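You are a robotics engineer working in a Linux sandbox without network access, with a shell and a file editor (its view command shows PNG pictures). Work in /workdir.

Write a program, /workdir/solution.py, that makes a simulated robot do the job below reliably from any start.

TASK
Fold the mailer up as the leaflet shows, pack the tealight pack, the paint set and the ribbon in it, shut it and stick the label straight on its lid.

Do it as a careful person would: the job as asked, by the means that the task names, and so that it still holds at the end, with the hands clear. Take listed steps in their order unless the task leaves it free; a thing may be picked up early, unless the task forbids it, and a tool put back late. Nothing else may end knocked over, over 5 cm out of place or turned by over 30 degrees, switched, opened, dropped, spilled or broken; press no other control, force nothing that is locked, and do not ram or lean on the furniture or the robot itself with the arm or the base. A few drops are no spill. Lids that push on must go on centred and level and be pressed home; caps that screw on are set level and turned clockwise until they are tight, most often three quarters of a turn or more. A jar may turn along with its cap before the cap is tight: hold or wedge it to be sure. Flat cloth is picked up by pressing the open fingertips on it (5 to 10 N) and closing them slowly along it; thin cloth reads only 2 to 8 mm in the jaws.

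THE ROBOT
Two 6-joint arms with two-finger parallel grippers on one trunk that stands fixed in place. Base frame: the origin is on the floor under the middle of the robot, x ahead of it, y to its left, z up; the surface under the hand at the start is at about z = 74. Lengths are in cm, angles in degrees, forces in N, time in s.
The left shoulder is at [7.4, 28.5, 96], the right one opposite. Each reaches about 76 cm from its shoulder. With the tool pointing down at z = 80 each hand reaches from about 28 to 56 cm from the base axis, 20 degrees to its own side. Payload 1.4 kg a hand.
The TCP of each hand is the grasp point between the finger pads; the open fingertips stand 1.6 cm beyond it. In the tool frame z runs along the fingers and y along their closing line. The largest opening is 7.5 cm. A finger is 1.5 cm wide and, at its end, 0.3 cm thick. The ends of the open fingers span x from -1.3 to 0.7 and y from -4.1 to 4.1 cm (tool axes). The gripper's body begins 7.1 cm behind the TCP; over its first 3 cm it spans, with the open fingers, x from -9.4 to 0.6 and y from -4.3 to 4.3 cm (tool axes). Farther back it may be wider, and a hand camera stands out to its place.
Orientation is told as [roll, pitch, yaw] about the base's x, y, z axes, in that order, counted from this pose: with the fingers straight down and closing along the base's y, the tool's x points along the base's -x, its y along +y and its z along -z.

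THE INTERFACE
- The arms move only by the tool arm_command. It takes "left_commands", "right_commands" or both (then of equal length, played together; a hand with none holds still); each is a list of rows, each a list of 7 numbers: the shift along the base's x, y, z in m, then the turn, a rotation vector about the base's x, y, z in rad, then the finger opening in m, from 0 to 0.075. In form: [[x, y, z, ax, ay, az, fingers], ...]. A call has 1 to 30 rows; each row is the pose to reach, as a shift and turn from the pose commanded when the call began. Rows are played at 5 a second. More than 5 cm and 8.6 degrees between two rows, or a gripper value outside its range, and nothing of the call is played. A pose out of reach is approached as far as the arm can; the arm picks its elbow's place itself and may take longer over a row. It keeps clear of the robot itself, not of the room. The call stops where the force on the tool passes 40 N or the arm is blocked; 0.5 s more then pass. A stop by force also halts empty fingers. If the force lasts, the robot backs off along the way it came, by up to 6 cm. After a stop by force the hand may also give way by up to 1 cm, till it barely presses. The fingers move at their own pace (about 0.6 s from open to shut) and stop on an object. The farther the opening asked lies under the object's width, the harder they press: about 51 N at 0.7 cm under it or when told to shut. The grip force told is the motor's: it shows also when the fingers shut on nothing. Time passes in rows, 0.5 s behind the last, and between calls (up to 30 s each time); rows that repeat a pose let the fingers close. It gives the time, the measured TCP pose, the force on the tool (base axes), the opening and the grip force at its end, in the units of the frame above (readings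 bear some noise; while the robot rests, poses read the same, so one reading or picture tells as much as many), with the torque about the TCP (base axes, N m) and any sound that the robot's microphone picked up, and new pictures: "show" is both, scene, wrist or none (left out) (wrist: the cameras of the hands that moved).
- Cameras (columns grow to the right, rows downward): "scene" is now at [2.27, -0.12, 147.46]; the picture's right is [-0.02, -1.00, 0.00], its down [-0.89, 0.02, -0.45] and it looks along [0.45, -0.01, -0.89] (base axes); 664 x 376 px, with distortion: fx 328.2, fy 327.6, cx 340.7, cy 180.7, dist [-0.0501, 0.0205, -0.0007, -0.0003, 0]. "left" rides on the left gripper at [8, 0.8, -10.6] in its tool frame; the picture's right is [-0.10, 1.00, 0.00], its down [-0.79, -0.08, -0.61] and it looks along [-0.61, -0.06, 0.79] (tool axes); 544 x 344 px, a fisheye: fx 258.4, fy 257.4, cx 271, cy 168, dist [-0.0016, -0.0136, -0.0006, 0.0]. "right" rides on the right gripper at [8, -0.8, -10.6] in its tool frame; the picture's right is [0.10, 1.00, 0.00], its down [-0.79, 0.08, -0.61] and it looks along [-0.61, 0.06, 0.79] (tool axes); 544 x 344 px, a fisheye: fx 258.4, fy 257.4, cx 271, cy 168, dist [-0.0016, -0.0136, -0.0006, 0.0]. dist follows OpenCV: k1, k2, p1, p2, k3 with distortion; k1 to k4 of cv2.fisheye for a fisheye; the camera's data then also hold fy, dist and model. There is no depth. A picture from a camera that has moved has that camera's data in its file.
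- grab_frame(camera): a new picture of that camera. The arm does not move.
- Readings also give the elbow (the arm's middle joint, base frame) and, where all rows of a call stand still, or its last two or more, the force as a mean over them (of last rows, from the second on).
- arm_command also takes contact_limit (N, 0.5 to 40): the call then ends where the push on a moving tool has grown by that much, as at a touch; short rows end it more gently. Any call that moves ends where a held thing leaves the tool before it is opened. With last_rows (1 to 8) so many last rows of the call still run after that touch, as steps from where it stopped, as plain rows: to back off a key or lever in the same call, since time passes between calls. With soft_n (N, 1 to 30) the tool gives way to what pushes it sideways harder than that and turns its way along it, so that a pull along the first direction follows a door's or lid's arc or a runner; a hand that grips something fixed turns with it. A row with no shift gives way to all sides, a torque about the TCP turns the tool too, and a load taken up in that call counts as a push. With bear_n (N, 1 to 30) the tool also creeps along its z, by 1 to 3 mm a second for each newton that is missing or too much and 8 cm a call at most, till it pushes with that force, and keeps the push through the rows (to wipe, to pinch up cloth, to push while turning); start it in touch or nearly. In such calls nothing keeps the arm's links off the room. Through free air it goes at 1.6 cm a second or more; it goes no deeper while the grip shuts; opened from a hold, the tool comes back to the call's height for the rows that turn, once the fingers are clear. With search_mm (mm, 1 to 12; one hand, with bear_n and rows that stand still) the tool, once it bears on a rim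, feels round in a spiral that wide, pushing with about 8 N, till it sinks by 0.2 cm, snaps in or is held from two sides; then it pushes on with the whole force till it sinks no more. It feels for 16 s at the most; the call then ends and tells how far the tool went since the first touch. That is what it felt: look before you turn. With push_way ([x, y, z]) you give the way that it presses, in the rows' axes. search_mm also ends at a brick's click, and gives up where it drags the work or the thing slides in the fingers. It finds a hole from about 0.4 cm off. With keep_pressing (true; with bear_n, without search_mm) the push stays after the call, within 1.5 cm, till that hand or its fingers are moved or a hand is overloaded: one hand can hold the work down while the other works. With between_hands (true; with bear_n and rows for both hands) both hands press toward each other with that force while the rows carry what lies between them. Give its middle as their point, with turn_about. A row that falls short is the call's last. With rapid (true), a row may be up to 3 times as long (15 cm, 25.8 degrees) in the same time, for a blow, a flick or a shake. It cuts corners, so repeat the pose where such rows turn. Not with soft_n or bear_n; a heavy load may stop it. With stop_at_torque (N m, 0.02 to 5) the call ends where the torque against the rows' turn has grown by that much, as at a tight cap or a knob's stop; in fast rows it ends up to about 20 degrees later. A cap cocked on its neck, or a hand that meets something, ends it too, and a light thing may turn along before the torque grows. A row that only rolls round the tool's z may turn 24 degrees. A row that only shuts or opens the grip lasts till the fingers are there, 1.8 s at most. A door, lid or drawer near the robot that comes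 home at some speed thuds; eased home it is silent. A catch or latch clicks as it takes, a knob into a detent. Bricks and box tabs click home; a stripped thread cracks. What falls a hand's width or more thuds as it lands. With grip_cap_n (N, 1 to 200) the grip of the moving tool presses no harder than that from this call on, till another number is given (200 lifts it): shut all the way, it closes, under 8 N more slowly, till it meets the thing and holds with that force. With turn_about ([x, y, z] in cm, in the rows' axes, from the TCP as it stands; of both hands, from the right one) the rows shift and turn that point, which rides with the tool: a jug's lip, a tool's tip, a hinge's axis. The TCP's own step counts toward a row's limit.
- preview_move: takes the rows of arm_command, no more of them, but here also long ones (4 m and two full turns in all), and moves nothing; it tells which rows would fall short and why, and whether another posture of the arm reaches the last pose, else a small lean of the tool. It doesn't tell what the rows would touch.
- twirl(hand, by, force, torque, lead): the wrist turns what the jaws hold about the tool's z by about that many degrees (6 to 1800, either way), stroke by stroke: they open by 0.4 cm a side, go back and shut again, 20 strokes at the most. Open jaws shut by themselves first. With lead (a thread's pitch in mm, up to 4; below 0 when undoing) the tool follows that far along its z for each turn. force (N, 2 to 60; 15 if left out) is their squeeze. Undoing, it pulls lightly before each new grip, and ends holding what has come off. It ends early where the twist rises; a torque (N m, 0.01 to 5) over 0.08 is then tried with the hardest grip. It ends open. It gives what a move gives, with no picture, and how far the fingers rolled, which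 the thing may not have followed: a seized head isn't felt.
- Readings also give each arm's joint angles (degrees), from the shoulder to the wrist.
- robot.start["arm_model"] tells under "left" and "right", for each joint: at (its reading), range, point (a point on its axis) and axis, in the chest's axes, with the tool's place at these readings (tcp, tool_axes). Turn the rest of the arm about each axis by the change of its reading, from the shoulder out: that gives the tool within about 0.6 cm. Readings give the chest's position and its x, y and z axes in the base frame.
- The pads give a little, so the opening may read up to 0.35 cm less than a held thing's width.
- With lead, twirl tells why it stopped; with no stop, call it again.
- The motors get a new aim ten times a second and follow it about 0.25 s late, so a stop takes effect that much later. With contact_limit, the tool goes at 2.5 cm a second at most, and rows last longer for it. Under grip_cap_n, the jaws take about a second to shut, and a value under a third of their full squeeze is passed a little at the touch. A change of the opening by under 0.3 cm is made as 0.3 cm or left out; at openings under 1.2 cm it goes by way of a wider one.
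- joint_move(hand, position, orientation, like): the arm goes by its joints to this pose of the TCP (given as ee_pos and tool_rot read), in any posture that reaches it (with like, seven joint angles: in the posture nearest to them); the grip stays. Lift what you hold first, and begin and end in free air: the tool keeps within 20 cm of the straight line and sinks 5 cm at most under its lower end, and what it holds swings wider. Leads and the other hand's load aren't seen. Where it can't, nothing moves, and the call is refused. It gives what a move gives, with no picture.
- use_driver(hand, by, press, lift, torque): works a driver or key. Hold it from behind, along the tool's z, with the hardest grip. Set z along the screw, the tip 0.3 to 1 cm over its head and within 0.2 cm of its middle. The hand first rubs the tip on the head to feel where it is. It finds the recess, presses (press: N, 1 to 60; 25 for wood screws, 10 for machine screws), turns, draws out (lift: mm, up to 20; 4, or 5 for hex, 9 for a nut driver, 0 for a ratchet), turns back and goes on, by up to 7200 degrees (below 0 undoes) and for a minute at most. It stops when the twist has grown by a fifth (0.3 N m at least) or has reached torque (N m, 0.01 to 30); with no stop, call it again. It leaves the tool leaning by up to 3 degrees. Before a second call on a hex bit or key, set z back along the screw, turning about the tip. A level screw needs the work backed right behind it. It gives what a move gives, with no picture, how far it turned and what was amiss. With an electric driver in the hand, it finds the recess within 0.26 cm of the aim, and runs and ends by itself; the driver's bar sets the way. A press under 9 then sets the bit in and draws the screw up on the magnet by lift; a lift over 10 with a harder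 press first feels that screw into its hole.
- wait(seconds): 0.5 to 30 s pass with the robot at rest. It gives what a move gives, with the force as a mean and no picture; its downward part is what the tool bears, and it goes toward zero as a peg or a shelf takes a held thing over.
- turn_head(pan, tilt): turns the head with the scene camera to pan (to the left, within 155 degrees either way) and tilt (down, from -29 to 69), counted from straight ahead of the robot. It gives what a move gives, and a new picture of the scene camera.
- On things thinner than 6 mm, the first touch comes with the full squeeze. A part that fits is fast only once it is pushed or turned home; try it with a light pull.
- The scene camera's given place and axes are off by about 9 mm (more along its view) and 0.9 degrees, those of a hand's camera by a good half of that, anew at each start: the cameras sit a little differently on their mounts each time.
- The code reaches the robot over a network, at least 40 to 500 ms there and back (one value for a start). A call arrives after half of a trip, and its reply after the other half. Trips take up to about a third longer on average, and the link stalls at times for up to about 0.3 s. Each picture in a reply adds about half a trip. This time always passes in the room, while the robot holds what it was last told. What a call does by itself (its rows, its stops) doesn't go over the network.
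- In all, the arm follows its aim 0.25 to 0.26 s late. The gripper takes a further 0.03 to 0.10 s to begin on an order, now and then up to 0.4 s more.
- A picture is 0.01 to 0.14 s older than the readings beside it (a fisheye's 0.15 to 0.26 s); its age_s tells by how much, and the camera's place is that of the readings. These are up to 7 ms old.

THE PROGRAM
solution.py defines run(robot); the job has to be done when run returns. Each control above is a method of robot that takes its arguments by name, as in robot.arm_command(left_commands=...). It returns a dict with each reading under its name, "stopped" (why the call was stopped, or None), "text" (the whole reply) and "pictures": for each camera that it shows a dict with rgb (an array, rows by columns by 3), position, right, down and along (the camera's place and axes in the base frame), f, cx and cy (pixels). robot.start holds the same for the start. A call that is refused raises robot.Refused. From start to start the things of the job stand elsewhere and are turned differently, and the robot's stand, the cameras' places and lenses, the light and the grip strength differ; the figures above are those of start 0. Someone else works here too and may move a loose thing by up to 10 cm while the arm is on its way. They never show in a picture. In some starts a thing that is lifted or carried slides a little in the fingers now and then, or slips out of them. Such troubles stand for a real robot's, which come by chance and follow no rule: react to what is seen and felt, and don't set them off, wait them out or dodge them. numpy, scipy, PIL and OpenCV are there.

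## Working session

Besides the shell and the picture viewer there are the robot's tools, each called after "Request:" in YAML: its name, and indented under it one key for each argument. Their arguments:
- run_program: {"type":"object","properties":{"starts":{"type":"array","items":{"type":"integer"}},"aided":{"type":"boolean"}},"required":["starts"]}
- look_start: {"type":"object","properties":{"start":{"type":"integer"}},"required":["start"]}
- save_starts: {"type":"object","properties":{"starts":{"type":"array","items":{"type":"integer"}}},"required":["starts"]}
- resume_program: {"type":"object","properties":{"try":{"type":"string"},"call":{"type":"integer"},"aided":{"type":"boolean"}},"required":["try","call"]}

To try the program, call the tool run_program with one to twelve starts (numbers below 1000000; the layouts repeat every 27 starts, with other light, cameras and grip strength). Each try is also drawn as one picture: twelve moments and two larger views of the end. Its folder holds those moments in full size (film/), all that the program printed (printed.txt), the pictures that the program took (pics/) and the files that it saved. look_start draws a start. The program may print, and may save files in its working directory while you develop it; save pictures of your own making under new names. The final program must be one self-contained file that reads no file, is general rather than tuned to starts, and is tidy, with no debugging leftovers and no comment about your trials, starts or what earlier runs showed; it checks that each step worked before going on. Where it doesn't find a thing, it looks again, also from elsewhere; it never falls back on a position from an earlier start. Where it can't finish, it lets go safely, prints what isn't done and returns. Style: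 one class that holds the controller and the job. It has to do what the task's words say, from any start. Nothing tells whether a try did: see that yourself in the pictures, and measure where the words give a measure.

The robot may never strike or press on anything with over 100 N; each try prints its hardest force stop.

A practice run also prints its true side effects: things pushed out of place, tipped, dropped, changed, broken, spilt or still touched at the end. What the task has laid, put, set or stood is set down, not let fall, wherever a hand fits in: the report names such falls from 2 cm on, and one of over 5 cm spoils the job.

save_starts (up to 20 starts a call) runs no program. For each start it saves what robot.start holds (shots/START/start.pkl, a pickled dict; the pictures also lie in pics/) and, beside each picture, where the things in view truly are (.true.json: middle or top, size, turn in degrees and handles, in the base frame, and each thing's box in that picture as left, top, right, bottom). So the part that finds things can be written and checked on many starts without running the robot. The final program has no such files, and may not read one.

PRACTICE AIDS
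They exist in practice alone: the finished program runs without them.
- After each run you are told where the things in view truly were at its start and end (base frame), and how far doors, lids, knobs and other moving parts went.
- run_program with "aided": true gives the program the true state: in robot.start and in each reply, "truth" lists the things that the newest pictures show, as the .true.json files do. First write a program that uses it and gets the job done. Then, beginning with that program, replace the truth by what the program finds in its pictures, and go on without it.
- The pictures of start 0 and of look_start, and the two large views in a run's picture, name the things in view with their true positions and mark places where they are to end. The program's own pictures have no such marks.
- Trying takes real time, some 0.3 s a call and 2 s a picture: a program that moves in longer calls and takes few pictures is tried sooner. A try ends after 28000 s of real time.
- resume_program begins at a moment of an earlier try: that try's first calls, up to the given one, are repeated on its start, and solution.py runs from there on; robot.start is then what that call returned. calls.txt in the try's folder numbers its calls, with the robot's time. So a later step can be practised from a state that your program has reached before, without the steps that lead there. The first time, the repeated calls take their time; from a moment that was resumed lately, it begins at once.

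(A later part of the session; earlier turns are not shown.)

```bash
cd /workdir; sed -n 900,1240p job.py
```

```text
    def survey_poses(self, hand, count=8):
        """Well-reached poses, as unlike as may be, from which that hand's camera sees the blank."""
        arm, side, random = self.arms[hand], SIDE[hand], np.random.default_rng(0)
        poses, joints = [], []
        for sample in random.uniform([-30, -35, 0, -9, -10, 6], [30, 10, 100, 10, 14, 15], (3000, 6)):
            roll, pitch, yaw, u, v, height = sample
            tip, rot = self.at([u, side * v, height], self.box), rpy(roll, pitch, -side * yaw)
            sight, eye, wrist = rot @ [-0.35, 0, 0.94], tip + rot @ CAMERA, tip + rot @ [-4.4, 0, -18]
            target = self.local(eye + sight * (TABLE - eye[2]) / sight[2])
            q, margin = self.ik(arm, tip, rot)
            if (len(poses) < 60 and np.linalg.norm(target - [3, 0, 0]) < 14 and min(eye[0], wrist[0]) > 23
                    and eye[2] > TABLE + 14 and margin > 2):
                poses.append(waypoint(tip, rot, 7.5, free=True))
                joints.append(q / [10, 15, 20, 20, 20, 30])
        chosen, joints = [0], np.array(joints)
        while len(chosen) < count:
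            chosen.append(np.linalg.norm(joints[:, None] - joints[chosen], axis=2).min(1).argmax())
        return [poses[index] for index in sorted(chosen, key=lambda index: joints[index, 0])]

    def calibrate(self, scene, views):
        """Fits both arms, the cameras' mounts and the blank's place to pictures of the blank."""
        fixes = {hand: list(filter(None, map(self.camera_from_blank, views[hand]))) for hand in HANDS}
        scene_fix = self.camera_from_blank(scene)
        if scene_fix is None or min(map(len, fixes.values())) < 4:
            return False
        tips = {hand: self.find_fingertips(views[hand]) for hand in HANDS}
        spread = np.r_[0.6, 0.8, 0.8, 2, 2, 2.5, [0.5] * 3, [0.7] * 3, [0.35] * 3, [0.4] * 3, [0.1] * 3]

        def moved(camera, change):
            spin, centre = turn([0, 0, change[2]]), np.r_[self.box[:2], 0]
            return spin @ (camera.position - centre) + centre + [*change[:2], 0], spin @ camera.axes, spin

        def gap(position, axes, camera, change):
            seen, seen_axes, spin = moved(camera, change)
            return np.r_[spin.T @ (position - seen), spin.T @ np.degrees(cv2.Rodrigues(axes @ seen_axes.T)[0].ravel())]

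        def misses(x):
            out = [gap(scene.position, scene.axes, scene_fix[0], x[42:]) / ([0.8] * 3 + [0.9] * 3)]
            for hand, error in zip(HANDS, (x[:21], x[21:42])):
                out += [weight @ gap(*self.hand_camera(self.arms[hand], seen, error), seen, x[42:])
                        for seen, weight in fixes[hand]]
                mounted, pixels = tips[hand]
                out += [(self.project(self.shifted(mounted, error[12:18]), TIP_CORNERS) - pixels).ravel() / 0.5,
                        error / spread]
            return np.concatenate(out)

        fit = least_squares(misses, np.zeros(45), loss="soft_l1", f_scale=2.0, ftol=1e-4)
        if (abs(fit.x[:42]) > 6 * np.tile(spread, 2)).any():
            return False
        self.arms["left"].error, self.arms["right"].error = fit.x[:21], fit.x[21:42]
        position, axes, _ = moved(scene_fix[0], fit.x[42:])
        self.scene_error = np.r_[position - scene.position, turn_of(axes @ scene.axes.T)]
        self.box = self.box + fit.x[42:]
        return True

    def survey(self):
        """Finds the blank and calibrates the robot on it; begins again if the blank moves meanwhile."""
        self.park(*HANDS)
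        for pan, tilt in ((0, 60), (0, 60), (0, 55), (15, 60), (-15, 60)):
            self.reply = self.robot.turn_head(pan=pan, tilt=tilt)
            scene, views = self.look(), {hand: [] for hand in HANDS}
            self.box = self.find_blank(scene)
            if self.box is None:
                continue
            for hand in HANDS:
                for goal in self.survey_poses(hand):
                    self.move(step=3.5, rest=2, **{hand: goal})
                    views[hand].append(self.look(hand))
                self.park(hand)
            first, last = self.fit_mailer(scene, (), 2), self.fit_mailer(self.look(), (), 2)
            if first and last and abs(first.box - last.box).max() < 0.4 and self.calibrate(scene, views):
                self.edge = self.table_edge(self.look())
                self.nearest = min(self.edge + 10, 42)
                return
        raise RuntimeError("the flat mailer was not found")

    # ---------------------------------------------------------------- placing the blank, raising the front wall

    def front_hand(self, box):
        """The hand that can best raise the front wall of a blank that lies there, and how far that is within reach."""
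        def margin(hand):
            goals = [self.placed(goal, box) for goal in (
                self.straddle(hand, -5, 24, grip=7.4), self.pinch(hand, 50, station=4), self.straddle(hand, 43),
                self.pinch(hand, 120, station=4))]
            return min(self.margin(hand, *goals), np.inf if self.clear_of_trunk(hand, goals[:2]) else -0.1)

        return max(((hand, margin(hand)) for hand in HANDS), key=lambda item: item[1])

    def slide_blank(self):
        """Presses the open fingers on the blank and slides it, turned as it is, till its front wall is within reach."""
        def suits(spot):
            return self.front_hand(spot)[1] > 0

        x, y, yaw = self.box
        if max(38.8 + 0.3 * max(y - 6, 0), self.nearest - 1.5) < x < max(43.5, self.edge + 15.5) and suits(self.box):
            return
        goal = self.choose_place(ROOM_BLANK, [40, np.clip(y, -9, 9), yaw], suits=suits)
        for left in range(3, -1, -1):
            if np.linalg.norm((goal - self.box)[:2]) < (1.2 if left < 3 or suits(self.box) else 0.6):
                return
            if not left:
                raise RuntimeError("the blank didn't slide to its place")
            touches = {hand: waypoint([1, 0, CARD] - 0.65 * rot[:, 0], rot, 7.5, -5 * UP)
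                       for hand in HANDS for rot in [lean(hand, 90, 30, 0)]}
            hand = max(HANDS, key=lambda hand: self.margin(hand, *(self.placed(touches[hand], box)
                                                                   for box in (self.box, goal))))
            arm, touch = self.arms[hand], touches[hand]
            self.approach(hand, beside(touch, 8 * UP, free=True))
            self.work(hand, [beside(touch, UP), {**touch, "step": 1}])
            arm.held_box = self.box
            for _ in range(6):
                miss = (goal - self.box) * [1, 1, 0]
                if np.linalg.norm(miss) < 0.5 or np.linalg.norm((arm.held_box - self.box)[:2]) > 6:
                    break
                arm.held_box = arm.held_box + miss * min(1.3, 4 / np.linalg.norm(miss))
                self.work(hand, touch, step=1.2, rest=3)
                self.locate()
            arm.held_box = None
            self.work(hand, [touch, beside(touch, UP), beside(touch, 8 * UP)])
            self.stand_by(hand)
            self.locate()

    def stand_by(self, *hands):
        """Takes hands aside, out of the scene camera's view of the mailer."""
        goals = {hand: waypoint([-3, 28 * SIDE[hand], 17], lean(hand, 45, 25, 15), free=True) for hand in hands}
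        self.take_aside(goals, lambda hand: [np.clip(self.box[0], 38, 42), np.clip(self.box[1], -8, 8), 0])

    def approach(self, hand, path, *loose):
        """Brings a hand near the mailer, and follows it if it has been moved meanwhile."""
        for _ in range(3):
            self.work(hand, path, step=3.5, rest=2)
            if self.locate(*loose) < 1.5:
                return

    @staticmethod
    def front_axes(hand, angle):
        """The ways up the front wall, into the mailer and along the crease away from that hand."""
        return np.array([[-cos(angle), 0, sin(angle)], [sin(angle), 0, cos(angle)], [0, -SIDE[hand], 0]])

    def straddle(self, hand, angle, press=0, lift=0, span=6.8, **more):
        """One finger stands on the base just behind the front crease, the other at the front wall's edge."""
        up, into, along = self.front_axes(hand, angle)
        rot, heel = facing(along * sin(25) - into * cos(25), -along), [-5.05, 0, CARD] - 4 * along
        tip, force = heel + up * span / 2 - 0.65 * rot[:, 0], [3 if lift else 0, 0, -press]
        return waypoint(tip, rot, push=np.r_[force, np.cross(heel - tip, force) + [0, lift, 0]], **more)

    def pinch(self, hand, angle, press=0, lift=0, height=3.25, station=6, **more):
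        """The fingers have the front wall between them, press its crease on the table and bend it with lift."""
        up, _, along = self.front_axes(hand, angle)
        force = -press * UP
        return waypoint([-5.62, 0, CARD / 2] - station * along + height * up,
                        facing(along * sin(30) - up * cos(30), -along),
                        push=np.r_[force, np.cross(-height * up, force) + [0, lift, 0]], **more)

    def lift_front_edge(self, hand, tilt, squeeze):
        """Nips the flat front wall between its edge and the base and tilts it up; tells whether it came."""
        top = next((angle for angle in (51, 47, 43)
                    if self.margin(hand, self.placed(self.straddle(hand, angle), self.box)) > 0.5), 39)
        flat = self.straddle(hand, tilt, span=7.2, grip=7.4)
        self.approach(hand, beside(flat, 7 * UP, free=True), "front")
        self.work(hand, beside(flat, 1.5 * UP))
        self.settle(hand)
        press = next((press for press in (24, 22, 20) if self.clear_of_trunk(
            hand, [self.placed(self.straddle(hand, tilt + 1.5, press, grip=6.9), self.box)])), 18)
        self.work(hand, [{**flat, "step": 0.7}, self.straddle(hand, tilt, press - 4, span=7.2, grip=7.4)])
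        self.work(hand, [dict(grip=6.9), dict(rows=2), self.straddle(hand, tilt + 1.5, press, grip=6.9, rows=2)],
                  grip_cap_n=squeeze)
        self.work(hand, dict(grip=0), rest=5)
        for angles, rest in zip(np.split(np.linspace(3, top, 8), [3, 5]), (1, 1, 10)):
            self.work(hand, [self.straddle(hand, angle, 24, min(28, 10 + 2 * angle), rows=3) for angle in angles],
                      rest=rest)
            lifted, reached = self.width(hand) > 5, angles[-1]
            if not lifted:
                break
        self.work(hand, self.straddle(hand, reached, 10, grip=7.5 * lifted), rest=4)
        self.work(hand, [self.straddle(hand, reached, grip=7.5 * lifted),
                         beside(self.straddle(hand, min(reached, 30), grip=7.5), 5 * UP)], grip_cap_n=200)
        self.angles["front"] = 25 if lifted else 8
        self.locate("front")
        return self.angles["front"] > 15

    def carry(self, hand, hold):
        """The hand that has the mailer in this hold carries it to its place, and again if it has slid or slipped."""
        arm, goal = self.arms[hand], self.place
        hold = beside(hold, (self.local(self.where(hand)) - hold["tip"]) * UP)
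        for _ in range(3):
            if (abs(self.place - self.box) < [0.8, 1.2, 3]).all() or self.width(hand) < 0.12:
                break
            lifted = beside(hold, 0.5 * UP, step=1.2)
            self.work(hand, lifted)
            self.box, arm.held_box = self.place, goal
            self.work(hand, lifted, rest=2)
            self.settle(hand)
            self.work(hand, {**hold, "push": -6 * UP}, rest=2)
            self.locate()
            goal = goal + np.clip(self.place - self.box, [-2, -2, -6], [2, 2, 6])
        if self.width(hand) < 0.12:
            raise RuntimeError("the mailer slipped out of the fingers")

    def bend_front(self, hand):
        """Takes the lifted front wall between the fingers and bends it well over; tells whether it was caught."""
        def pinch(*args, **more):
            return self.pinch(hand, *args, station=4, **more)

        slope = np.clip(self.angles["front"] + 29, 48, 60)
        under = -0.8 * self.front_axes(hand, slope)[1]
        above = pinch(70, height=10, grip=5.4)
        self.work(hand, [above, beside(pinch(slope, height=7.3, grip=5.4), 1.4 * under, rot=above["rot"]),
                         beside(pinch(slope, height=3.5, grip=5.4), under, step=1)])
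        self.work(hand, pinch(slope, 2, 20, 3.5, rows=5), rest=5)
        pinched = self.width(hand) > 0.12
        if pinched:
            self.work(hand, [pinch(angle, 6, 30, 3.5) for angle in range(65, 121, 5)], rest=3)
            self.work(hand, [pinch(angle, 0, 0, 3.8) for angle in (110, 100, 90)])
            self.angles["front"], height = 90, self.where(hand)[2] - TABLE
            self.locate()
            self.carry(hand, pinch(90))
            self.work(hand, [pinch(angle, 2, 0, height) for angle in (90, 78, 70, 64)])
            self.angles["front"] = 62
        self.release_front(hand, 62, 4)
        return pinched

    def hold_front(self):
        """The left hand takes the front wall, unless it has it, and holds it upright on the table at its place."""
        for _ in range(3):
            if self.arms["left"].held_box is not None:
                break
            self.approach("left", self.pinch("left", max(self.angles["front"], 75), height=13, grip=3, free=True))
            angle = self.angles["front"]
            self.work("left", self.pinch("left", angle, height=7.3, grip=3))
            self.settle("left")
            self.work("left", [self.pinch("left", angle, grip=3, step=1.5), dict(grip=0, rows=2)], rest=3)
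            if 0.12 < self.width("left") < 0.7:
                self.arms["left"].held_box, self.angles["front"] = self.box, 90
                self.work("left", [self.pinch("left", to, 6, 18 * (angle < 80)) for to in np.linspace(angle, 90, 3)])
            else:
                self.release_front("left", angle)
        if self.arms["left"].held_box is None:
            raise RuntimeError("the front wall can't be held")
        self.locate()
        self.carry("left", self.pinch("left", 90))
        self.work("left", self.pinch("left", 87, 10, 16))

    def release_front(self, hand="left", angle=90, station=6):
        self.work(hand, [dict(push=(0, 0, 0)), dict(grip=3.2)], rest=3)
        self.work(hand, [self.pinch(hand, angle, height=7.5, station=station, grip=3.2),
                         self.pinch(hand, max(angle, 75), height=13, station=station, grip=3.2)])
        self.arms[hand].held_box = None

    def fold_front(self):
        """Bends the front wall so far that it can be held by its faces."""
        yaw = -3 * max(self.nearest - 39.5, 0)
        self.place = self.choose_place(ROOM_RIGHT, [39.5, np.clip(self.box[1], -1, 3), yaw], 1.1)
        for tilt, squeeze in ((-5, 13), (-6, 16), (-4, 11)):
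            self.locate("front")
            self.slide_blank()
            hand = self.front_hand(self.box)[0]
            self.stand_by(*HANDS)
            bent = (self.angles["front"] > 15 or self.lift_front_edge(hand, tilt, squeeze)) and self.bend_front(hand)
            if hand == "right" or not bent:
                self.stand_by(hand)
            if bent:
                self.locate("front")
                return
        raise RuntimeError("the front wall's edge can't be lifted")

    # ---------------------------------------------------------------- back wall, ears and side walls

    def under_lid(self, angle, effort=1):
        """The right fingertips push the lid, and with it the back wall, from behind."""
        radius, yaw, out, back, gap = (np.interp(angle, [23, 45, 65, 90, 120], keys) for keys in (
            [16.2, 12.6, 10.5, 9.8, 8.3], [13, 7, 3, 0, 0], [70, 70, 70, 66, 55], [4, 4, 3, 0, 0],
            [1.6, 1.5, 1.3, 0.9, 0.5]))
        return self.poke("lid", 5.62 + radius, -6, {"back": angle}, turn([0, 0, -yaw]) @ lean("right", 0, out, back),
                         gap, effort * (0.24 * angle + 4.2) / radius)

    def behind_back(self, angle, force):
        out, gap = (np.interp(angle, [90, 120, 150, 165], keys) for keys in ([58, 50, 26, 12], [0.8, 0.5, 0.3, 0.2]))
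        return self.poke("back", 10.92, -5, {"back": angle}, lean("right", 0, out, 0), gap, force)

    def raise_lid(self, pivot):
        """Tips the blank over the line at v = pivot to get under the lid, and pushes it up and well over."""
        hold, under = partial(self.pinch, "left"), self.under_lid(23, 0)
        self.hold_front()
        self.work("left", hold(80, 0, 8))
        self.locate()
        most = next((roll for roll in (24, 22) if self.margin(
            "left", self.placed(rolled(hold(80), roll, pivot), self.box_for("left"))) > -2), 20)
        self.work(left=[rolled(hold(80, 0, 8), roll, pivot) for roll in (8, 16, most)],
                  right=backed(under, 12, free=True))
        self.work("right", [beside(under, [-2, -9.5, -1.5]), under])
        self.work(left=[rolled(hold(80, 0, 8), 16, 14.6), rolled(hold(82, 0, 10), 8, 14.6), hold(85, 12, 15)],
                  right=[under, under, self.under_lid(23)])
        self.work(left=hold(90, 12, 35), right=[self.under_lid(angle) for angle in (33, 45, 60, 75, 88, 100)])
        self.work(left=[hold(80, 10, 18), hold(65, 8, 5), hold(58, 6, 5), hold(56, 4, 5)],
                  right=[self.under_lid(110), *(self.behind_back(angle, angle / 20) for angle in (120, 130, 140))])

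    def fold_back(self):
        """Bends the back wall so far over that it stays upright; a hand that has missed the lid overshoots."""
        def bent():
            u, _, height = self.local(self.where("right"))
            return atan(height, u - 5.62)

        hold = partial(self.pinch, "left")
        for pivot in (15.5, 21):
            self.raise_lid(pivot)
            caught = bent() < 150
            for angle, force in ((150, 12), (158, 17), (161, 20), (163, 22), (166, 24), (168, 27)) * int(caught):
                self.work("right", self.behind_back(angle, force), rest=3)
                if bent() > 156.5 or np.linalg.norm(self.arms["right"].sent[0] - self.read_pose("right")[0]) > 12:
                    break
            self.work("right", {}, rest=12)
            self.work(right=[*(self.behind_back(angle, (angle - 80) / 15) for angle in (150, 135, 120, 105)),
                             self.under_lid(85, 0), self.under_lid(65, 0), backed(self.under_lid(65), 10)],
                      left=[hold(56, 4, 5), hold(60, 7, 5), hold(66, 10, 10), hold(75, 10, 14), hold(90, 10, 18)])
            if caught:
                self.angles.update(back=92, lid=-12, left_back_ear=-33, right_back_ear=-33)
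                self.locate("lid", "left_back_ear", "right_back_ear")
                return
        raise RuntimeError("the fingers don't get under the lid")

    def fold_flap(self, name, fold):
        """Folds an ear or a wing, and once more if it hasn't stayed."""
        for _ in range(2):
            fold(name.split("_")[0])
            self.angles[name] = 90
            self.locate("lid")
            if self.is_bent(name):
                return
        raise RuntimeError("it doesn't stay bent")

    def fold_front_ear(self, hand):
        ear = hand + "_front_ear"

        def push(angle, force=0):
            return self.poke(ear, -8.62, 12.95 * SIDE[hand], {"front": 90, ear: angle}, lean(hand, 90, 25, 0),
                             np.interp(angle, [90, 150], [0.9, 0.5]), force)

        self.steady_for(hand)
        self.approach(hand, backed(push(-25), 9, free=True))
```

```bash
cd /workdir; diff old/job_run139.py job.py; sed -n 1240,1420p job.py
```

```text
148c148
<         self.nearest = self.box = self.place = self.filled = self.taken_from = self.slip = None
---
>         self.edge = self.nearest = self.box = self.place = self.filled = self.taken_from = self.slip = None
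517a518,523
>     def paleness(self, camera):
>         """How much less warm than the table's wood each pixel is, whatever the colour of the light."""
>         red, _, blue = self.channels(camera)
>         warmth = np.log(red / blue)
>         return np.percentile(warmth[self.card_colours(camera)[1] > 0], 70) - warmth
> 
521,523c527
<         warmth = np.log(red / blue)
<         return ((warmth > np.percentile(warmth[self.card_colours(camera)[1] > 0], 70) - 0.26)
<                 | (red * blue > 1.08 * green ** 2) & (red > 1.15 * green))
---
>         return (self.paleness(camera) < 0.26) | (red * blue > 1.08 * green ** 2) & (red > 1.15 * green)
698c702,703
<                          "label": (blue > 0.8 * red) & (green > 0.87 * red) & (green > white * light)}[name])
---
>                          "label": (self.paleness(camera) > 0.34) & (green > 0.85 * red) & (green > white * light)
>                          }[name])
833c838
<     def choose_place(self, needs, best, swivel=0, shoulder=6):
---
>     def choose_place(self, needs, best, swivel=0, shoulder=6, suits=lambda spot: True):
837c842
<         to the right by swivel for each cm.
---
>         to the right by swivel for each cm. Of the nearly as good places, it is the first that suits.
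845c850,852
<         free = cv2.morphologyEx(np.uint8(free > 0.5), cv2.MORPH_CLOSE, np.ones((3, 3)))
---
>         free = cv2.morphologyEx(np.uint8((free > 0.5) | (x < self.edge + 1.5)), cv2.MORPH_CLOSE, np.ones((3, 3)))
>         patches = cv2.connectedComponents(free, connectivity=4)[1]
>         free = np.uint8(patches == patches[0, 0])
853,854c860,863
<             clear = self.sample(room, (points[:, 1::-1] - [y[0, 0], x[0, 0]]) * 2).min()
<             return 8 * max(0, 1.5 - clear) + np.linalg.norm((spot - best[:2]) * [2, 1])
---
>             lack = 1.5 - self.sample(room, (points[:, 1::-1] - [y[0, 0], x[0, 0]]) * 2)
>             crowding = sum(lack[part].max(initial=0) for part in (needs[:, 0] > 23, needs[:, 0] <= 23))
>             overhang = max(0, self.edge + 1.5 - points[:, 0].min())
>             return 8 * crowding + 2.5 * overhang + np.linalg.norm((spot - best[:2]) * [2, 1])
856c865,866
<         return pose(*min(np.mgrid[38:43.1:0.5, -12:16.1:0.5].reshape(2, -1).T, key=cost))
---
>         spots = [pose(*spot) for spot in sorted(np.mgrid[38:43.1:0.5, -12:16.1:0.5].reshape(2, -1).T, key=cost)[:80:4]]
>         return next(filter(suits, spots), spots[0])
962c972,973
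<                 self.nearest = min(self.table_edge(self.look()) + 10, 42)
---
>                 self.edge = self.table_edge(self.look())
>                 self.nearest = min(self.edge + 10, 42)
979a991,993
>         def suits(spot):
>             return self.front_hand(spot)[1] > 0
> 
981c995
<         if 0 < x - max(38.8 + 0.3 * max(y - 6, 0), self.nearest - 1.5) < 4.5 and self.front_hand(self.box)[1] > 0:
---
>         if max(38.8 + 0.3 * max(y - 6, 0), self.nearest - 1.5) < x < max(43.5, self.edge + 15.5) and suits(self.box):
983,986c997,999
<         spots = [[ahead, np.clip(y, -9, 9), yaw] for ahead in (40, 41, 42)]
<         goal = self.choose_place(ROOM_BLANK, next((spot for spot in spots if self.front_hand(spot)[1] > 0), spots[0]))
<         for _ in range(3):
<             if np.linalg.norm((goal - self.box)[:2]) < 1.2:
---
>         goal = self.choose_place(ROOM_BLANK, [40, np.clip(y, -9, 9), yaw], suits=suits)
>         for left in range(3, -1, -1):
>             if np.linalg.norm((goal - self.box)[:2]) < (1.2 if left < 3 or suits(self.box) else 0.6):
987a1001,1002
>             if not left:
>                 raise RuntimeError("the blank didn't slide to its place")
998c1013
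<                 if np.linalg.norm(miss) < 0.5:
---
>                 if np.linalg.norm(miss) < 0.5 or np.linalg.norm((arm.held_box - self.box)[:2]) > 6:
1007d1021
<         raise RuntimeError("the blank didn't slide to its place")
1049,1050c1063,1066
<         self.work(hand, [{**flat, "step": 0.7}, self.straddle(hand, tilt, 20, span=7.2, grip=7.4)])
<         self.work(hand, [dict(grip=6.9), dict(rows=2), self.straddle(hand, tilt + 1.5, 24, grip=6.9, rows=2)],
---
>         press = next((press for press in (24, 22, 20) if self.clear_of_trunk(
>             hand, [self.placed(self.straddle(hand, tilt + 1.5, press, grip=6.9), self.box)])), 18)
>         self.work(hand, [{**flat, "step": 0.7}, self.straddle(hand, tilt, press - 4, span=7.2, grip=7.4)])
>         self.work(hand, [dict(grip=6.9), dict(rows=2), self.straddle(hand, tilt + 1.5, press, grip=6.9, rows=2)],
1091c1107,1108
<         self.work(hand, [pinch(70, height=10, grip=5.4), beside(pinch(slope, height=7.3, grip=5.4), 1.4 * under),
---
>         above = pinch(70, height=10, grip=5.4)
>         self.work(hand, [above, beside(pinch(slope, height=7.3, grip=5.4), 1.4 * under, rot=above["rot"]),
        self.approach(hand, backed(push(-25), 9, free=True))
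        self.work(hand, [push(-25), *(push(angle, 1 + angle / 70) for angle in [*range(0, 166, 15), 170])], rest=4)
        self.work(hand, [*map(push, (150, 130, 110, 90, 70)), backed(push(70), 9)])

    def fold_back_ear(self, hand):
        """Swings the ear forward from behind, then takes a new hold to push it round to the inside."""
        ear, side = hand + "_back_ear", SIDE[hand]

        def swing(angle, force=0):
            yaw, out, back, u, v, gap = (np.interp(angle, [-25, 5, 50, 90], keys) for keys in (
                [0, -10, -15, -15], [55, 52, 52, 56], [0, 0, 3, 8], [7.1, 7.1, 7.5, 8], [11.9, 12.4, 13.1, 13.25],
                [1.2, 1.1, 1, 0.9]))
            return self.poke(ear, u, v * side, {"back": 89, ear: angle}, lean(hand, yaw, out, back), gap, force)

        def push(angle, force=0):
            out, back, u, wall, gap = (np.interp(angle, [20, 60, 90, 120, 150], keys) for keys in (
                [30, 28, 25, 22, 20], [28, 25, 22, 22, 22], [9, 9, 8.8, 8.4, 7.8], [88, 88, 86, 82, 79],
                [1.5, 1.7, 1.6, 1, 0.5]))
            return self.poke(ear, u, 13.25 * side, {"back": wall, ear: angle}, lean(hand, 100, out, back), gap, force)

        behind = {**swing(-25), "tip": np.array([10.8, 12 * side, 1.7])}
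        self.steady_for(hand)
        self.approach(hand, beside(behind, [-3, 8 * side, 12], free=True), "lid")
        self.work(hand, [beside(behind, [0, 3.5 * side, 9]), beside(behind, [0, side, 2.5]), behind,
                         *(swing(angle, 0.5 + angle / 70) for angle in (-20, 5, 25, 45, 65, 85))], rest=2)
        self.work(hand, [swing(60), swing(30), beside(swing(20), [0, 2.5 * side, 8]), backed(push(20), 9), push(20)])
        self.work(hand, [push(angle, 1 + angle / 70) for angle in (40, 60, 75, 90, 105, 120, 135, 150)], rest=8)
        self.work(hand, [*map(push, (130, 110, 90, 70)), backed(push(70), 8)])

    def straighten_back(self):
        """Sets the back wall upright by the lid's edge, and bends the right wing back out of the side flap's way."""
        def fork(lid, yaw, grip, gap, force=0):
            rot = turn([0, 0, yaw]) @ sideways("right", 50, lid)
            return self.poke("lid", 16.5, -7.9, {"back": 83, "lid": lid}, rot, gap, force, grip, 1)

        around, loose = fork(-15, 0, 7.5, 4.5), fork(-12, 0, 5.5, 2.8)
        self.hold_front()
        self.work("right", [beside(around, [0, -10, 2], free=True), around, fork(-8, 15, 3.5, 0.8),
                            fork(-3, 25, 0.9, 0.15, 2)], rest=4)
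        self.work("right", [fork(-8, 15, 4, 1.8), loose, beside(loose, [0, -10, 2])])
        self.angles["left_back_ear"] = -33
        self.locate("lid")

    @staticmethod
    def wall_grip(hand, height=2.2, press=0, **more):
        """The fingers reach down on both sides of that hand's finished side wall."""
        return waypoint([-0.3, 9.47 * SIDE[hand], height], lean(hand, 0, 0, 32), push=-press * UP, **more)

    def side_poke(self, hand, outer, inner, out, grip, gap, force, radius=4.3):
        """The inner finger pushes the side flap's last panel, with its first and its other creases bent this far."""
        angles = {hand + "_outer": outer, hand + "_top": inner / 2, hand + "_inner": inner / 2}
        return self.poke(hand + "_inner", -1.3, SIDE[hand] * (16.83 + radius), angles, lean(hand, 0, out, 34), gap,
                         force, grip, SIDE[hand], step=1.2)

    def lift_side(self, hand):
        """Tips the mailer to get under the side flap and raises it."""
        holder, under = OTHER[hand], self.side_poke(hand, 20, 12, 50, 0, 1, 0, 4)
        if holder == "left":
            tip_up = [rolled(self.pinch(holder, 82, 0, 8), angle, 14.6) for angle in (8, 16)]
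            set_down = [rolled(self.pinch(holder, 86, 0, 15), 8, 14.6), self.pinch(holder, 86, 12, 18)]
        else:
            tip_up = [rolled(self.wall_grip(holder, press=3), angle, -9.97) for angle in (7, 14)]
            set_down = [rolled(self.wall_grip(holder, press=5), 7, -9.97), self.wall_grip(holder, press=10)]
        aside = waypoint([-3, 30 * SIDE[hand], 16], under["rot"], free=True)
        self.work(**{holder: tip_up, hand: [aside, backed(under, 7)]})
        self.work(hand, under)
        self.work(holder, set_down)
        self.angles.update({f"{hand}_outer": 17, f"{hand}_top": 8, f"{hand}_inner": 7})
        self.locate()

    def roll_side(self, hand):
        """Rolls the side flap over the ears; if it has sprung back curled, the outer finger first sets it upright."""
        def prop(outer, out, grip, gap, force):
            return self.poke(hand + "_outer", -1.3, 14.4 * SIDE[hand], {hand + "_outer": outer},
                             lean(hand, 0, out, 34), gap, force, grip, -SIDE[hand], step=1.2)

        roll = partial(self.side_poke, hand)
        if self.angles.get(hand + "_outer", 0) < 30:
            self.lift_side(hand)
            path = [roll(45, 25, 45, 0, 0.8, 0.8), roll(70, 40, 35, 0, 0.6, 1.2), roll(88, 55, 25, 2, 0.4, 1.6),
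                    roll(90, 80, 20, 6, 0.3, 2), roll(90, 105, 15, 5.8, 0.3, 2)]
        else:
            path = [prop(40, 52, 7.5, 1.8, 0), prop(55, 48, 7.5, 0.5, 1), prop(75, 38, 7.5, 0.3, 2),
                    prop(90, 25, 6.5, 0.2, 3), prop(90, 13, 5, 0.2, 3)]
            self.approach(hand, backed(path[0], 6, free=True, step=3))
        self.angles.update({f"{hand}_outer": 46, f"{hand}_top": 50, f"{hand}_inner": 50})
        self.work(hand, path + [roll(90, 130, 10, 4.6, 0.3, 1), self.wall_grip(hand, 2.6, 1, grip=3.8)])

    def press_tabs(self, hand):
        """The fingers keep the rolled wall shut while the palm presses its top, till both tabs click into the base."""
        def palm(height, press=0, **more):
            return waypoint([2.8, 9.47 * SIDE[hand], height], lean(hand, 0, 0, 45), **more,
                            push=[0, 0, -press, 0, -6.5 * press, 0])

        self.clicks = 0
        for height in (2.6, 3.4, 2.4, 3.4):
            self.work(hand, palm(height, grip=3.4), rest=2, grip_cap_n=200)
            self.work(hand, palm(height), rest=3)
            if not 0.5 < self.width(hand) < 1.3:
                continue
            self.work(hand, palm(1.6, 2), rest=4, grip_cap_n=4)
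            for press in (14, 20, 26):
                if self.clicks < 2:
                    self.work(hand, palm(1.2, press), rest=3)
            self.work(hand, palm(2))
            if self.clicks >= 2:
                self.work(hand, palm(2.2, grip=2), rest=2, grip_cap_n=200)
                self.work(hand, palm(1.2, 22, grip=2), rest=3)
                self.work(hand, [palm(2.4, grip=3), self.wall_grip(hand, 4, grip=3), self.wall_grip(hand, 9, grip=3)])
                self.angles.update({f"{hand}_{name}": 90 for name in ("outer", "top", "inner")})
                return
        self.work(hand, [palm(2.6, grip=4), self.wall_grip(hand, 3, grip=5), self.side_poke(hand, 80, 105, 15, 6, 1, 0),
                         self.side_poke(hand, 50, 85, 25, 6, 2, 0)], grip_cap_n=200)
        raise RuntimeError(f"the {hand} wall's tabs didn't click home")

    def fold_side(self, hand):
        self.steady_for(hand)
        self.roll_side(hand)
        self.press_tabs(hand)
        self.locate("lid")

    def hold_tray(self):
        """The right hand takes the finished side wall, unless it has it, and holds the mailer down at its place."""
        for _ in range(3):
            if self.arms["right"].held_box is not None:
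                break
            self.approach("right", self.wall_grip("right", 9, grip=3, free=True), "lid")
            self.work("right", self.wall_grip("right", grip=3, step=1.5))
            self.work("right", self.wall_grip("right"), rest=3)
            if 0.5 < self.width("right") < 1.3:
                self.arms["right"].held_box = self.box
            else:
                self.let_go_of_tray()
        if self.arms["right"].held_box is None:
            raise RuntimeError("the side wall can't be held")
        self.locate()
        self.carry("right", self.wall_grip("right"))
        self.work("right", self.wall_grip("right", press=10))

    def steady_for(self, hand):
        """The other hand holds the mailer down while this one folds."""
        return self.hold_front() if hand == "right" else self.hold_tray()

    def let_go_of_tray(self):
        self.work("right", [self.wall_grip("right"), dict(grip=3)], rest=2)
        self.work("right", self.wall_grip("right", 10, grip=3))
        self.arms["right"].held_box = None

    def change_hands(self):
        if self.arms["left"].held_box is not None:
            self.release_front()
        self.stand_by(*HANDS)
        self.place = self.choose_place(ROOM_LEFT, [39, np.clip(self.box[1], -6, 2), 0])
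        self.hold_tray()

    def place_tray(self):
        """Sees to it that the finished mailer stands free where both arms reach it well."""
        if self.arms["right"].held_box is not None:
            self.stand_by("left")
            self.let_go_of_tray()
        self.place = self.choose_place(ROOM_TRAY, [40, np.clip(self.box[1], -6, -1), 0], shoulder=-1)
        if (abs(self.place - self.box) > [1.5, 2, 5]).any():
            self.hold_tray()
            self.let_go_of_tray()
            self.park("right")

    # ---------------------------------------------------------------- packing

    def grasp(self, name, centre, yaw):
        """The best waypoint within reach that takes a thing lying there across its width, or None."""
        away = centre - self.arms["right"].points[0]
        ahead, options, (_, width, height) = atan(away[1], away[0]), [], SIZES[name]
        for yaw in ahead + np.arange(-60, 61, 20) if name == "ribbon" else [yaw, yaw + 180]:
            for back in range(2, 55, 4):
                for side in (0, -8, 8, -14, 14, -20, 20):
                    spin, lift = turn([0, 0, yaw]), 0.55 + 0.45 * width * sin(abs(side)) - height / 2
                    goal = waypoint(centre + spin @ [-0.4, 0, lift], spin @ turn([side, 0, 0]) @ rpy(0, -back, 0),
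                                    min(width + 2.4 - abs(side) / 25, 7.5), step=0.6, back=back, side=side)
                    clear_of_trunk = (goal["tip"] - 28 * goal["rot"][:, 2])[0] > 21.6
                    if clear_of_trunk and self.margin("right", goal, beside(goal, 5 * UP)) > 0.7:
                        options.append((abs(back - 26) / 2 + abs(side) - cos(yaw - ahead), goal))
```

```bash
cd /workdir; cat hook.py | head -120; cat t42.py; cat f.sh lg.sh sm.sh
```

```text
# ======================================================== development hook
import pickle, sys, time, traceback
np.set_printoptions(suppress=True, linewidth=170, precision=2)
SHORT = {'front wall':'F','back wall':'B','lid':'L','tuck flap':'T','left front ear':'lfe','right front ear':'rfe','left back ear':'lbe','right back ear':'rbe','left outer wall':'lo','right outer wall':'ro','left wall top':'lt','right wall top':'rt','left inner wall':'li','right inner wall':'ri','left lid wing':'lw','right lid wing':'rw'}
PIV = {'F': (-5.62, 0), 'B': (5.62, 0), 'lo': (0, 9.82), 'ro': (0, -9.82)}
def log(*a):
    with open('log.txt', 'a') as f: print(*a, file=f)
def truebox(truth):
    T = {t['name']: t for t in truth}; m = T.get('mailer')
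    if not m: return None
    A = {SHORT[n[7:]]: t for n, t in T.items() if n[7:] in SHORT}
    y = [atan(A[k]['axis'][1], A[k]['axis'][0]) + o for k, o in (('F', -90), ('B', 90), ('L', 90), ('lo', 0), ('ro', 180)) if k in A]
    return np.array([*m['centre'][:2], np.mean([(a + 180) % 360 - 180 for a in y]) if y else (m['yaw'] + 270) % 360 - 180])
class Counted:
    def __init__(s, robot, n=0): s._r = robot; s.n = n; s.notes = []; s.start = robot.start; s.Refused = robot.Refused; s.truth = robot.start.get('truth') or []
    def __getattr__(s, name):
        f = getattr(s._r, name)
        def call(**k):
            o = f(**k); s.n += 1
            if name == 'preview_move' and 'short' in o['text']: s.notes[:] = [n for n in s.notes if n[:2] != 'PV'] + ['PV%d:' % (1 + sum(int(n[2]) for n in s.notes if n[:2] == 'PV') % 9) + re.sub(r'hand would fall short|the arm would meet|; .*', '', o['text'])[:60]]
            if o.get('truth'): s.truth = o['truth']
            s.notes += re.findall('heard:.*', o.get('text', '')) + ([o['stopped'][:90]] if o.get('stopped') else []) + re.findall('.*short.*', o.get('text', '') if name != 'preview_move' else '')
            return o
        return call
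class Dev(Job):
    gauge = np.zeros(3); last = {}; known = {}
    def caller(s):
        f = sys._getframe(1)
        while f.f_code.co_name in ('move', 'work', 'play', 'drive', 'settle', 'tell', 'approach', 'look', 'carry', 'locate', 'stand_by', 'park', 'take_aside', '<genexpr>', '<lambda>'): f = f.f_back
        return f'{f.f_code.co_name}:{f.f_lineno}'
    def tell(s, hands=(), tag=''):
        T = {t['name']: t for t in s.robot.truth}; A = {SHORT[n[7:]]: round(t['now']) for n, t in T.items() if n[7:] in SHORT}
        ch = {k: v for k, v in A.items() if abs(v - s.last.get(k, 0)) > 1.5}; s.last = {**s.last, **ch}; s.known = {**s.known, **A}
        b = truebox(s.robot.truth); box = ''
        if b is not None and s.box is not None:
            d = b - s.gauge - s.box; box = 'd[%.1f,%.1f,%.0f]' % tuple(d) + (' tilt%d' % T['mailer']['tilt'] if T['mailer']['tilt'] > 1 else '')
        H = ' '.join(f"{h[0].upper()}{(s.local(s.where(h)) if s.box is not None else s.where(h)).round(1).tolist()}F{np.array(s.reply[h + '_wrist_force']).round().astype(int).tolist()}g{s.width(h):.1f}/{s.reply[h + '_grip_force']:.0f}".replace(' ', '') for h in hands)
        log(f"[{s.robot.n}] {s.caller()} {tag}", ' '.join(f'{k}={v}' for k, v in ch.items()), '|', box, H, *s.robot.notes); s.robot.notes.clear()
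    def play(s, rows, **k):
        try: super().play(rows, **k)
        finally:
            if s.caller()[:6] != 'settle' and sys._getframe(1).f_code.co_name != 'settle': s.tell(list(rows))
        for c in WATCH.get(s.caller().split(':')[0], ()): s.look(c)
    def move(s, **k):
        P = {h: (k[h] if isinstance(k[h], list) else [k[h]]) for h in HANDS if h in k}
        if s.caller().split(':')[0] not in WATCH: return super().move(**k)
        n = max(map(len, P.values()))
        for i in range(n): super().move(**{**k, **{h: p[i] if i < len(p) else {} for h, p in P.items()}, **({} if i == n - 1 else {'rest': 0})})
    def look(s, name='scene'):
        c = super().look(name)
        pickle.dump(dict(camera=c, box=s.box, angles=s.angles, truth=s.robot.truth, gauge=s.gauge, known=s.known), open(f'snap_{s.robot.n:03d}_{s.caller().split(":")[0]}_{name}.pkl', 'wb'))
        return c
    def fit_mailer(s, camera, loose, reach):
        f = super().fit_mailer(camera, loose, reach); b = truebox(s.robot.truth)
        if reach == 4: return f
        if f and (loose or abs(f.x[:3] / [1, 1, 4]).max() > .3 or f.wrong > 15 or b is None or abs((f.box - b + s.gauge) / [1, 1, 4]).max() > .3): log('    fit', reach, 'moved', f.x[:3], 'err', f.box - (b - s.gauge) if b is not None else '', {k: round(f.angles[k]) for k in loose}, f.matched, f.wrong)
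        if not f: log('    fit none')
        return f
    def calibrate(s, *a):
        ok = super().calibrate(*a); b = truebox(s.robot.truth)
        if ok and b is not None: s.gauge = b - s.box
        log('calibrated', ok, s.box, 'gauge', s.gauge); return ok
    def filling(s):
        a = super().filling(); log('    filling', a, [(t['name'], s.local(t['centre'] - np.r_[s.gauge[:2], 0]).round(1).tolist(), t['yaw'], t['tilt']) for t in s.robot.truth if t['name'] in PLACES]); return a
    def is_bent(s, name):
        r = super().is_bent(name); log('    is_bent', name, r); return r
    def lid_angle(s):
        r = super().lid_angle(); log('    lid_angle', r); return r
    def choose_place(s, *a, **k):
        g = super().choose_place(*a, **k); log('    place', g); return g
    def relocate(s, c):
        super().relocate(c); log('    relocated', s.box, {k: round(s.angles.get(k, 0)) for k in c})
    def save(s, name):
        pickle.dump(dict(n=s.robot.n, seen={h: s.read_joints(h) for h in HANDS}, job={k: v for k, v in s.__dict__.items() if k not in ('robot', 'reply')}), open('ck_' + name + '.pkl', 'wb'))
        log(f"== {name} call {s.robot.n} t={s.reply['time_s']:.0f} cpu={time.process_time():.0f}", s.box, ' '.join(f'{k}={v}' for k, v in s.known.items() if abs(v) > 2))
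NAMES = 'find front rfe back rbe straight rside change lfe lbe lside tea lw tuck rw shut label'.split()
def run(robot):
    j = Dev(Counted(robot))
    def logged(step):
        def go():
            try: step()
            except Exception:
                log('TROUBLE', [f'{f.name}:{f.lineno}' for f in traceback.extract_tb(sys.exc_info()[2])[1:]], repr(sys.exc_info()[1]))
                try: j.look()
                except Exception: pass
                if not RETRY: raise KeyboardInterrupt
                raise
        return go
    try:
        if RESUME:
            import glob
            sts = [(p, pickle.load(open(p, 'rb'))) for r in (RESUME if isinstance(RESUME, list) else [RESUME]) for p in glob.glob('/workdir/runs/%s*/ck_%s.pkl' % r)]
            p, st = min(sts, key=lambda e: sum(abs(e[1]['job']['arms'][h].q - j.read_joints(h)).sum() for h in HANDS) if 'seen' not in e[1] else sum(abs(e[1]['seen'][h] - j.read_joints(h)).sum() for h in HANDS))
            first = p.split('ck_')[1][:-4]; first = {'pai': 'tea', 'rib': 'tea'}.get(first, first); log('resumed', p); st['job']['filled'] = None if isinstance(st['job'].get('filled'), dict) else st['job'].get('filled'); j.__dict__.update(st['job']); j.robot.n = st['n']; fix(j)
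        for name, (what, step, creases) in list(zip(NAMES, j.steps()))[NAMES.index(first) if RESUME else 0:]:
            j.save(name)
            if name == UNTIL: break
            if not j.attempt(what, logged(step), creases): log('FAILED', name); return
        else: j.save('end')
        extra(j)
    except (Exception, KeyboardInterrupt):
        log('FAILED', [f'{f.name}:{f.lineno}' for f in traceback.extract_tb(sys.exc_info()[2])], repr(sys.exc_info()[1]))
RETRY = True
RESUME = None; UNTIL = None; WATCH = {}
def extra(j): pass
def fix(j): pass
def _slip(s):
    r = Job.label_slip(s); log('    slip', r, [(s.local(np.array(t['centre']) - np.r_[s.gauge[:2], 0]) - s.local(s.where('left')), t['yaw'], t['tilt']) for t in s.robot.truth if t['name'] == 'label']); return r
Dev.label_slip = _slip
import sys,glob,json,pickle
import numpy as np, cv2
from job import *
def cam_of(p):
    m=json.load(open(p[:-4]+'.json'))
    g=lambda *k:next(m[x] for x in k if x in m)
    axes=Rotation.from_matrix(np.array([m['right'],m['down'],m['along']]).T).as_matrix()
    return SimpleNamespace(rgb=cv2.imread(p)[...,::-1].copy(),position=np.array(m['position']),axes=axes,dist=m['dist'],fisheye=m['model']=='fisheye',focal=np.array([g('f','fx'),m['fy']]),centre=np.array([m['cx'],m['cy']]))
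class R:
    Refused=Exception
    start=pickle.load(open('shots/0/start.pkl','rb'))
def setup(d):
    p=sorted(glob.glob(d+'/pics/*_scene.png'))[3]
    cam=cam_of(p); j=Job(R()); j.box=j.find_blank(cam)
    if j.box is None: return None,None
    f=j.fit_mailer(cam,(),2); j.box=f.box
    j.edge=j.table_edge(cam); j.nearest=min(j.edge+10,42)
    j.park=lambda *a:None; j.locate=lambda *a:None; j.look=lambda *a:cam; j.clear_of_trunk=lambda *a:True
    return j,cam
if __name__=='__main__':
  seen=set()
  for d in sorted(glob.glob('runs/13[069]_start*')+glob.glob('runs/129_start*'),reverse=True):
    n=int(d.split('start')[1])
    if n%27 in seen: continue
    j,cam=setup(d)
    if j is None: print(d,'none'); continue
    seen.add(n%27)
    x,y,yaw=j.box; fh=j.front_hand(j.box)
    off=x - max(38.8 + 0.3 * max(y - 6, 0), j.nearest - 1.5)
    spots = [[ahead, np.clip(y, -9, 9), yaw] for ahead in (40, 41, 42)]
    goal = j.choose_place(ROOM_BLANK,[40,np.clip(y,-9,9),yaw],suits=lambda s:j.front_hand(s)[1]>0)
    print(n%27,d[5:].replace('_start',':'),j.box.round(1),'edge',j.edge,'off %.1f'%off,fh[0],'%.1f'%fh[1],'SLIDE' if not(0<off and x<max(43.5,j.edge+15.5) and fh[1]>0) else '',goal.round(1), '%.1f'%j.front_hand(goal)[1])
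#!/bin/sh
# f.sh RUN:START step [lines] [width]: the log of a step, without the letting go
./lg.sh $1 0 99999 ${4:-150} | sed -n "/^== $2 /,\$p" | grep -v 'let_go:\|choose_place\|    place' | sed "s/'\(work\|move\|play\|run\|add_rows\|leg\|<lambda>\|<genexpr>\):[0-9]*',\? \?//g" | head -${3:-40}
#!/bin/sh
# lg.sh RUN [from-call] [to-call] [width]: log between calls; RUN is a prefix, or 087:14 for a start
d=$(ls -d runs/$(echo $1 | sed 's/:\(.*\)/_start\1/')  runs/$1* 2>/dev/null | head -1)
awk -v n=${2:-40} -v m=${3:-9999} '/^\[/{c=substr($1,2)+0} c>=n && c<=m {print}' $d/log.txt | cut -c1-${4:-170}
#!/bin/sh
# sm.sh RUN... : state at the last step and the failure
for r in "$@"; do for d in runs/$r*; do echo "## $d"; grep '^==' $d/log.txt | tail -1 | cut -c1-210; grep -h 'FAILED\|TROUBLE\|stopped' $d/log.txt | sed "s/'\(work\|move\|play\|run\|add_rows\|leg\|<lambda>\|<genexpr>\):[0-9]*',\? \?//g" | cut -c1-260; done; done
```

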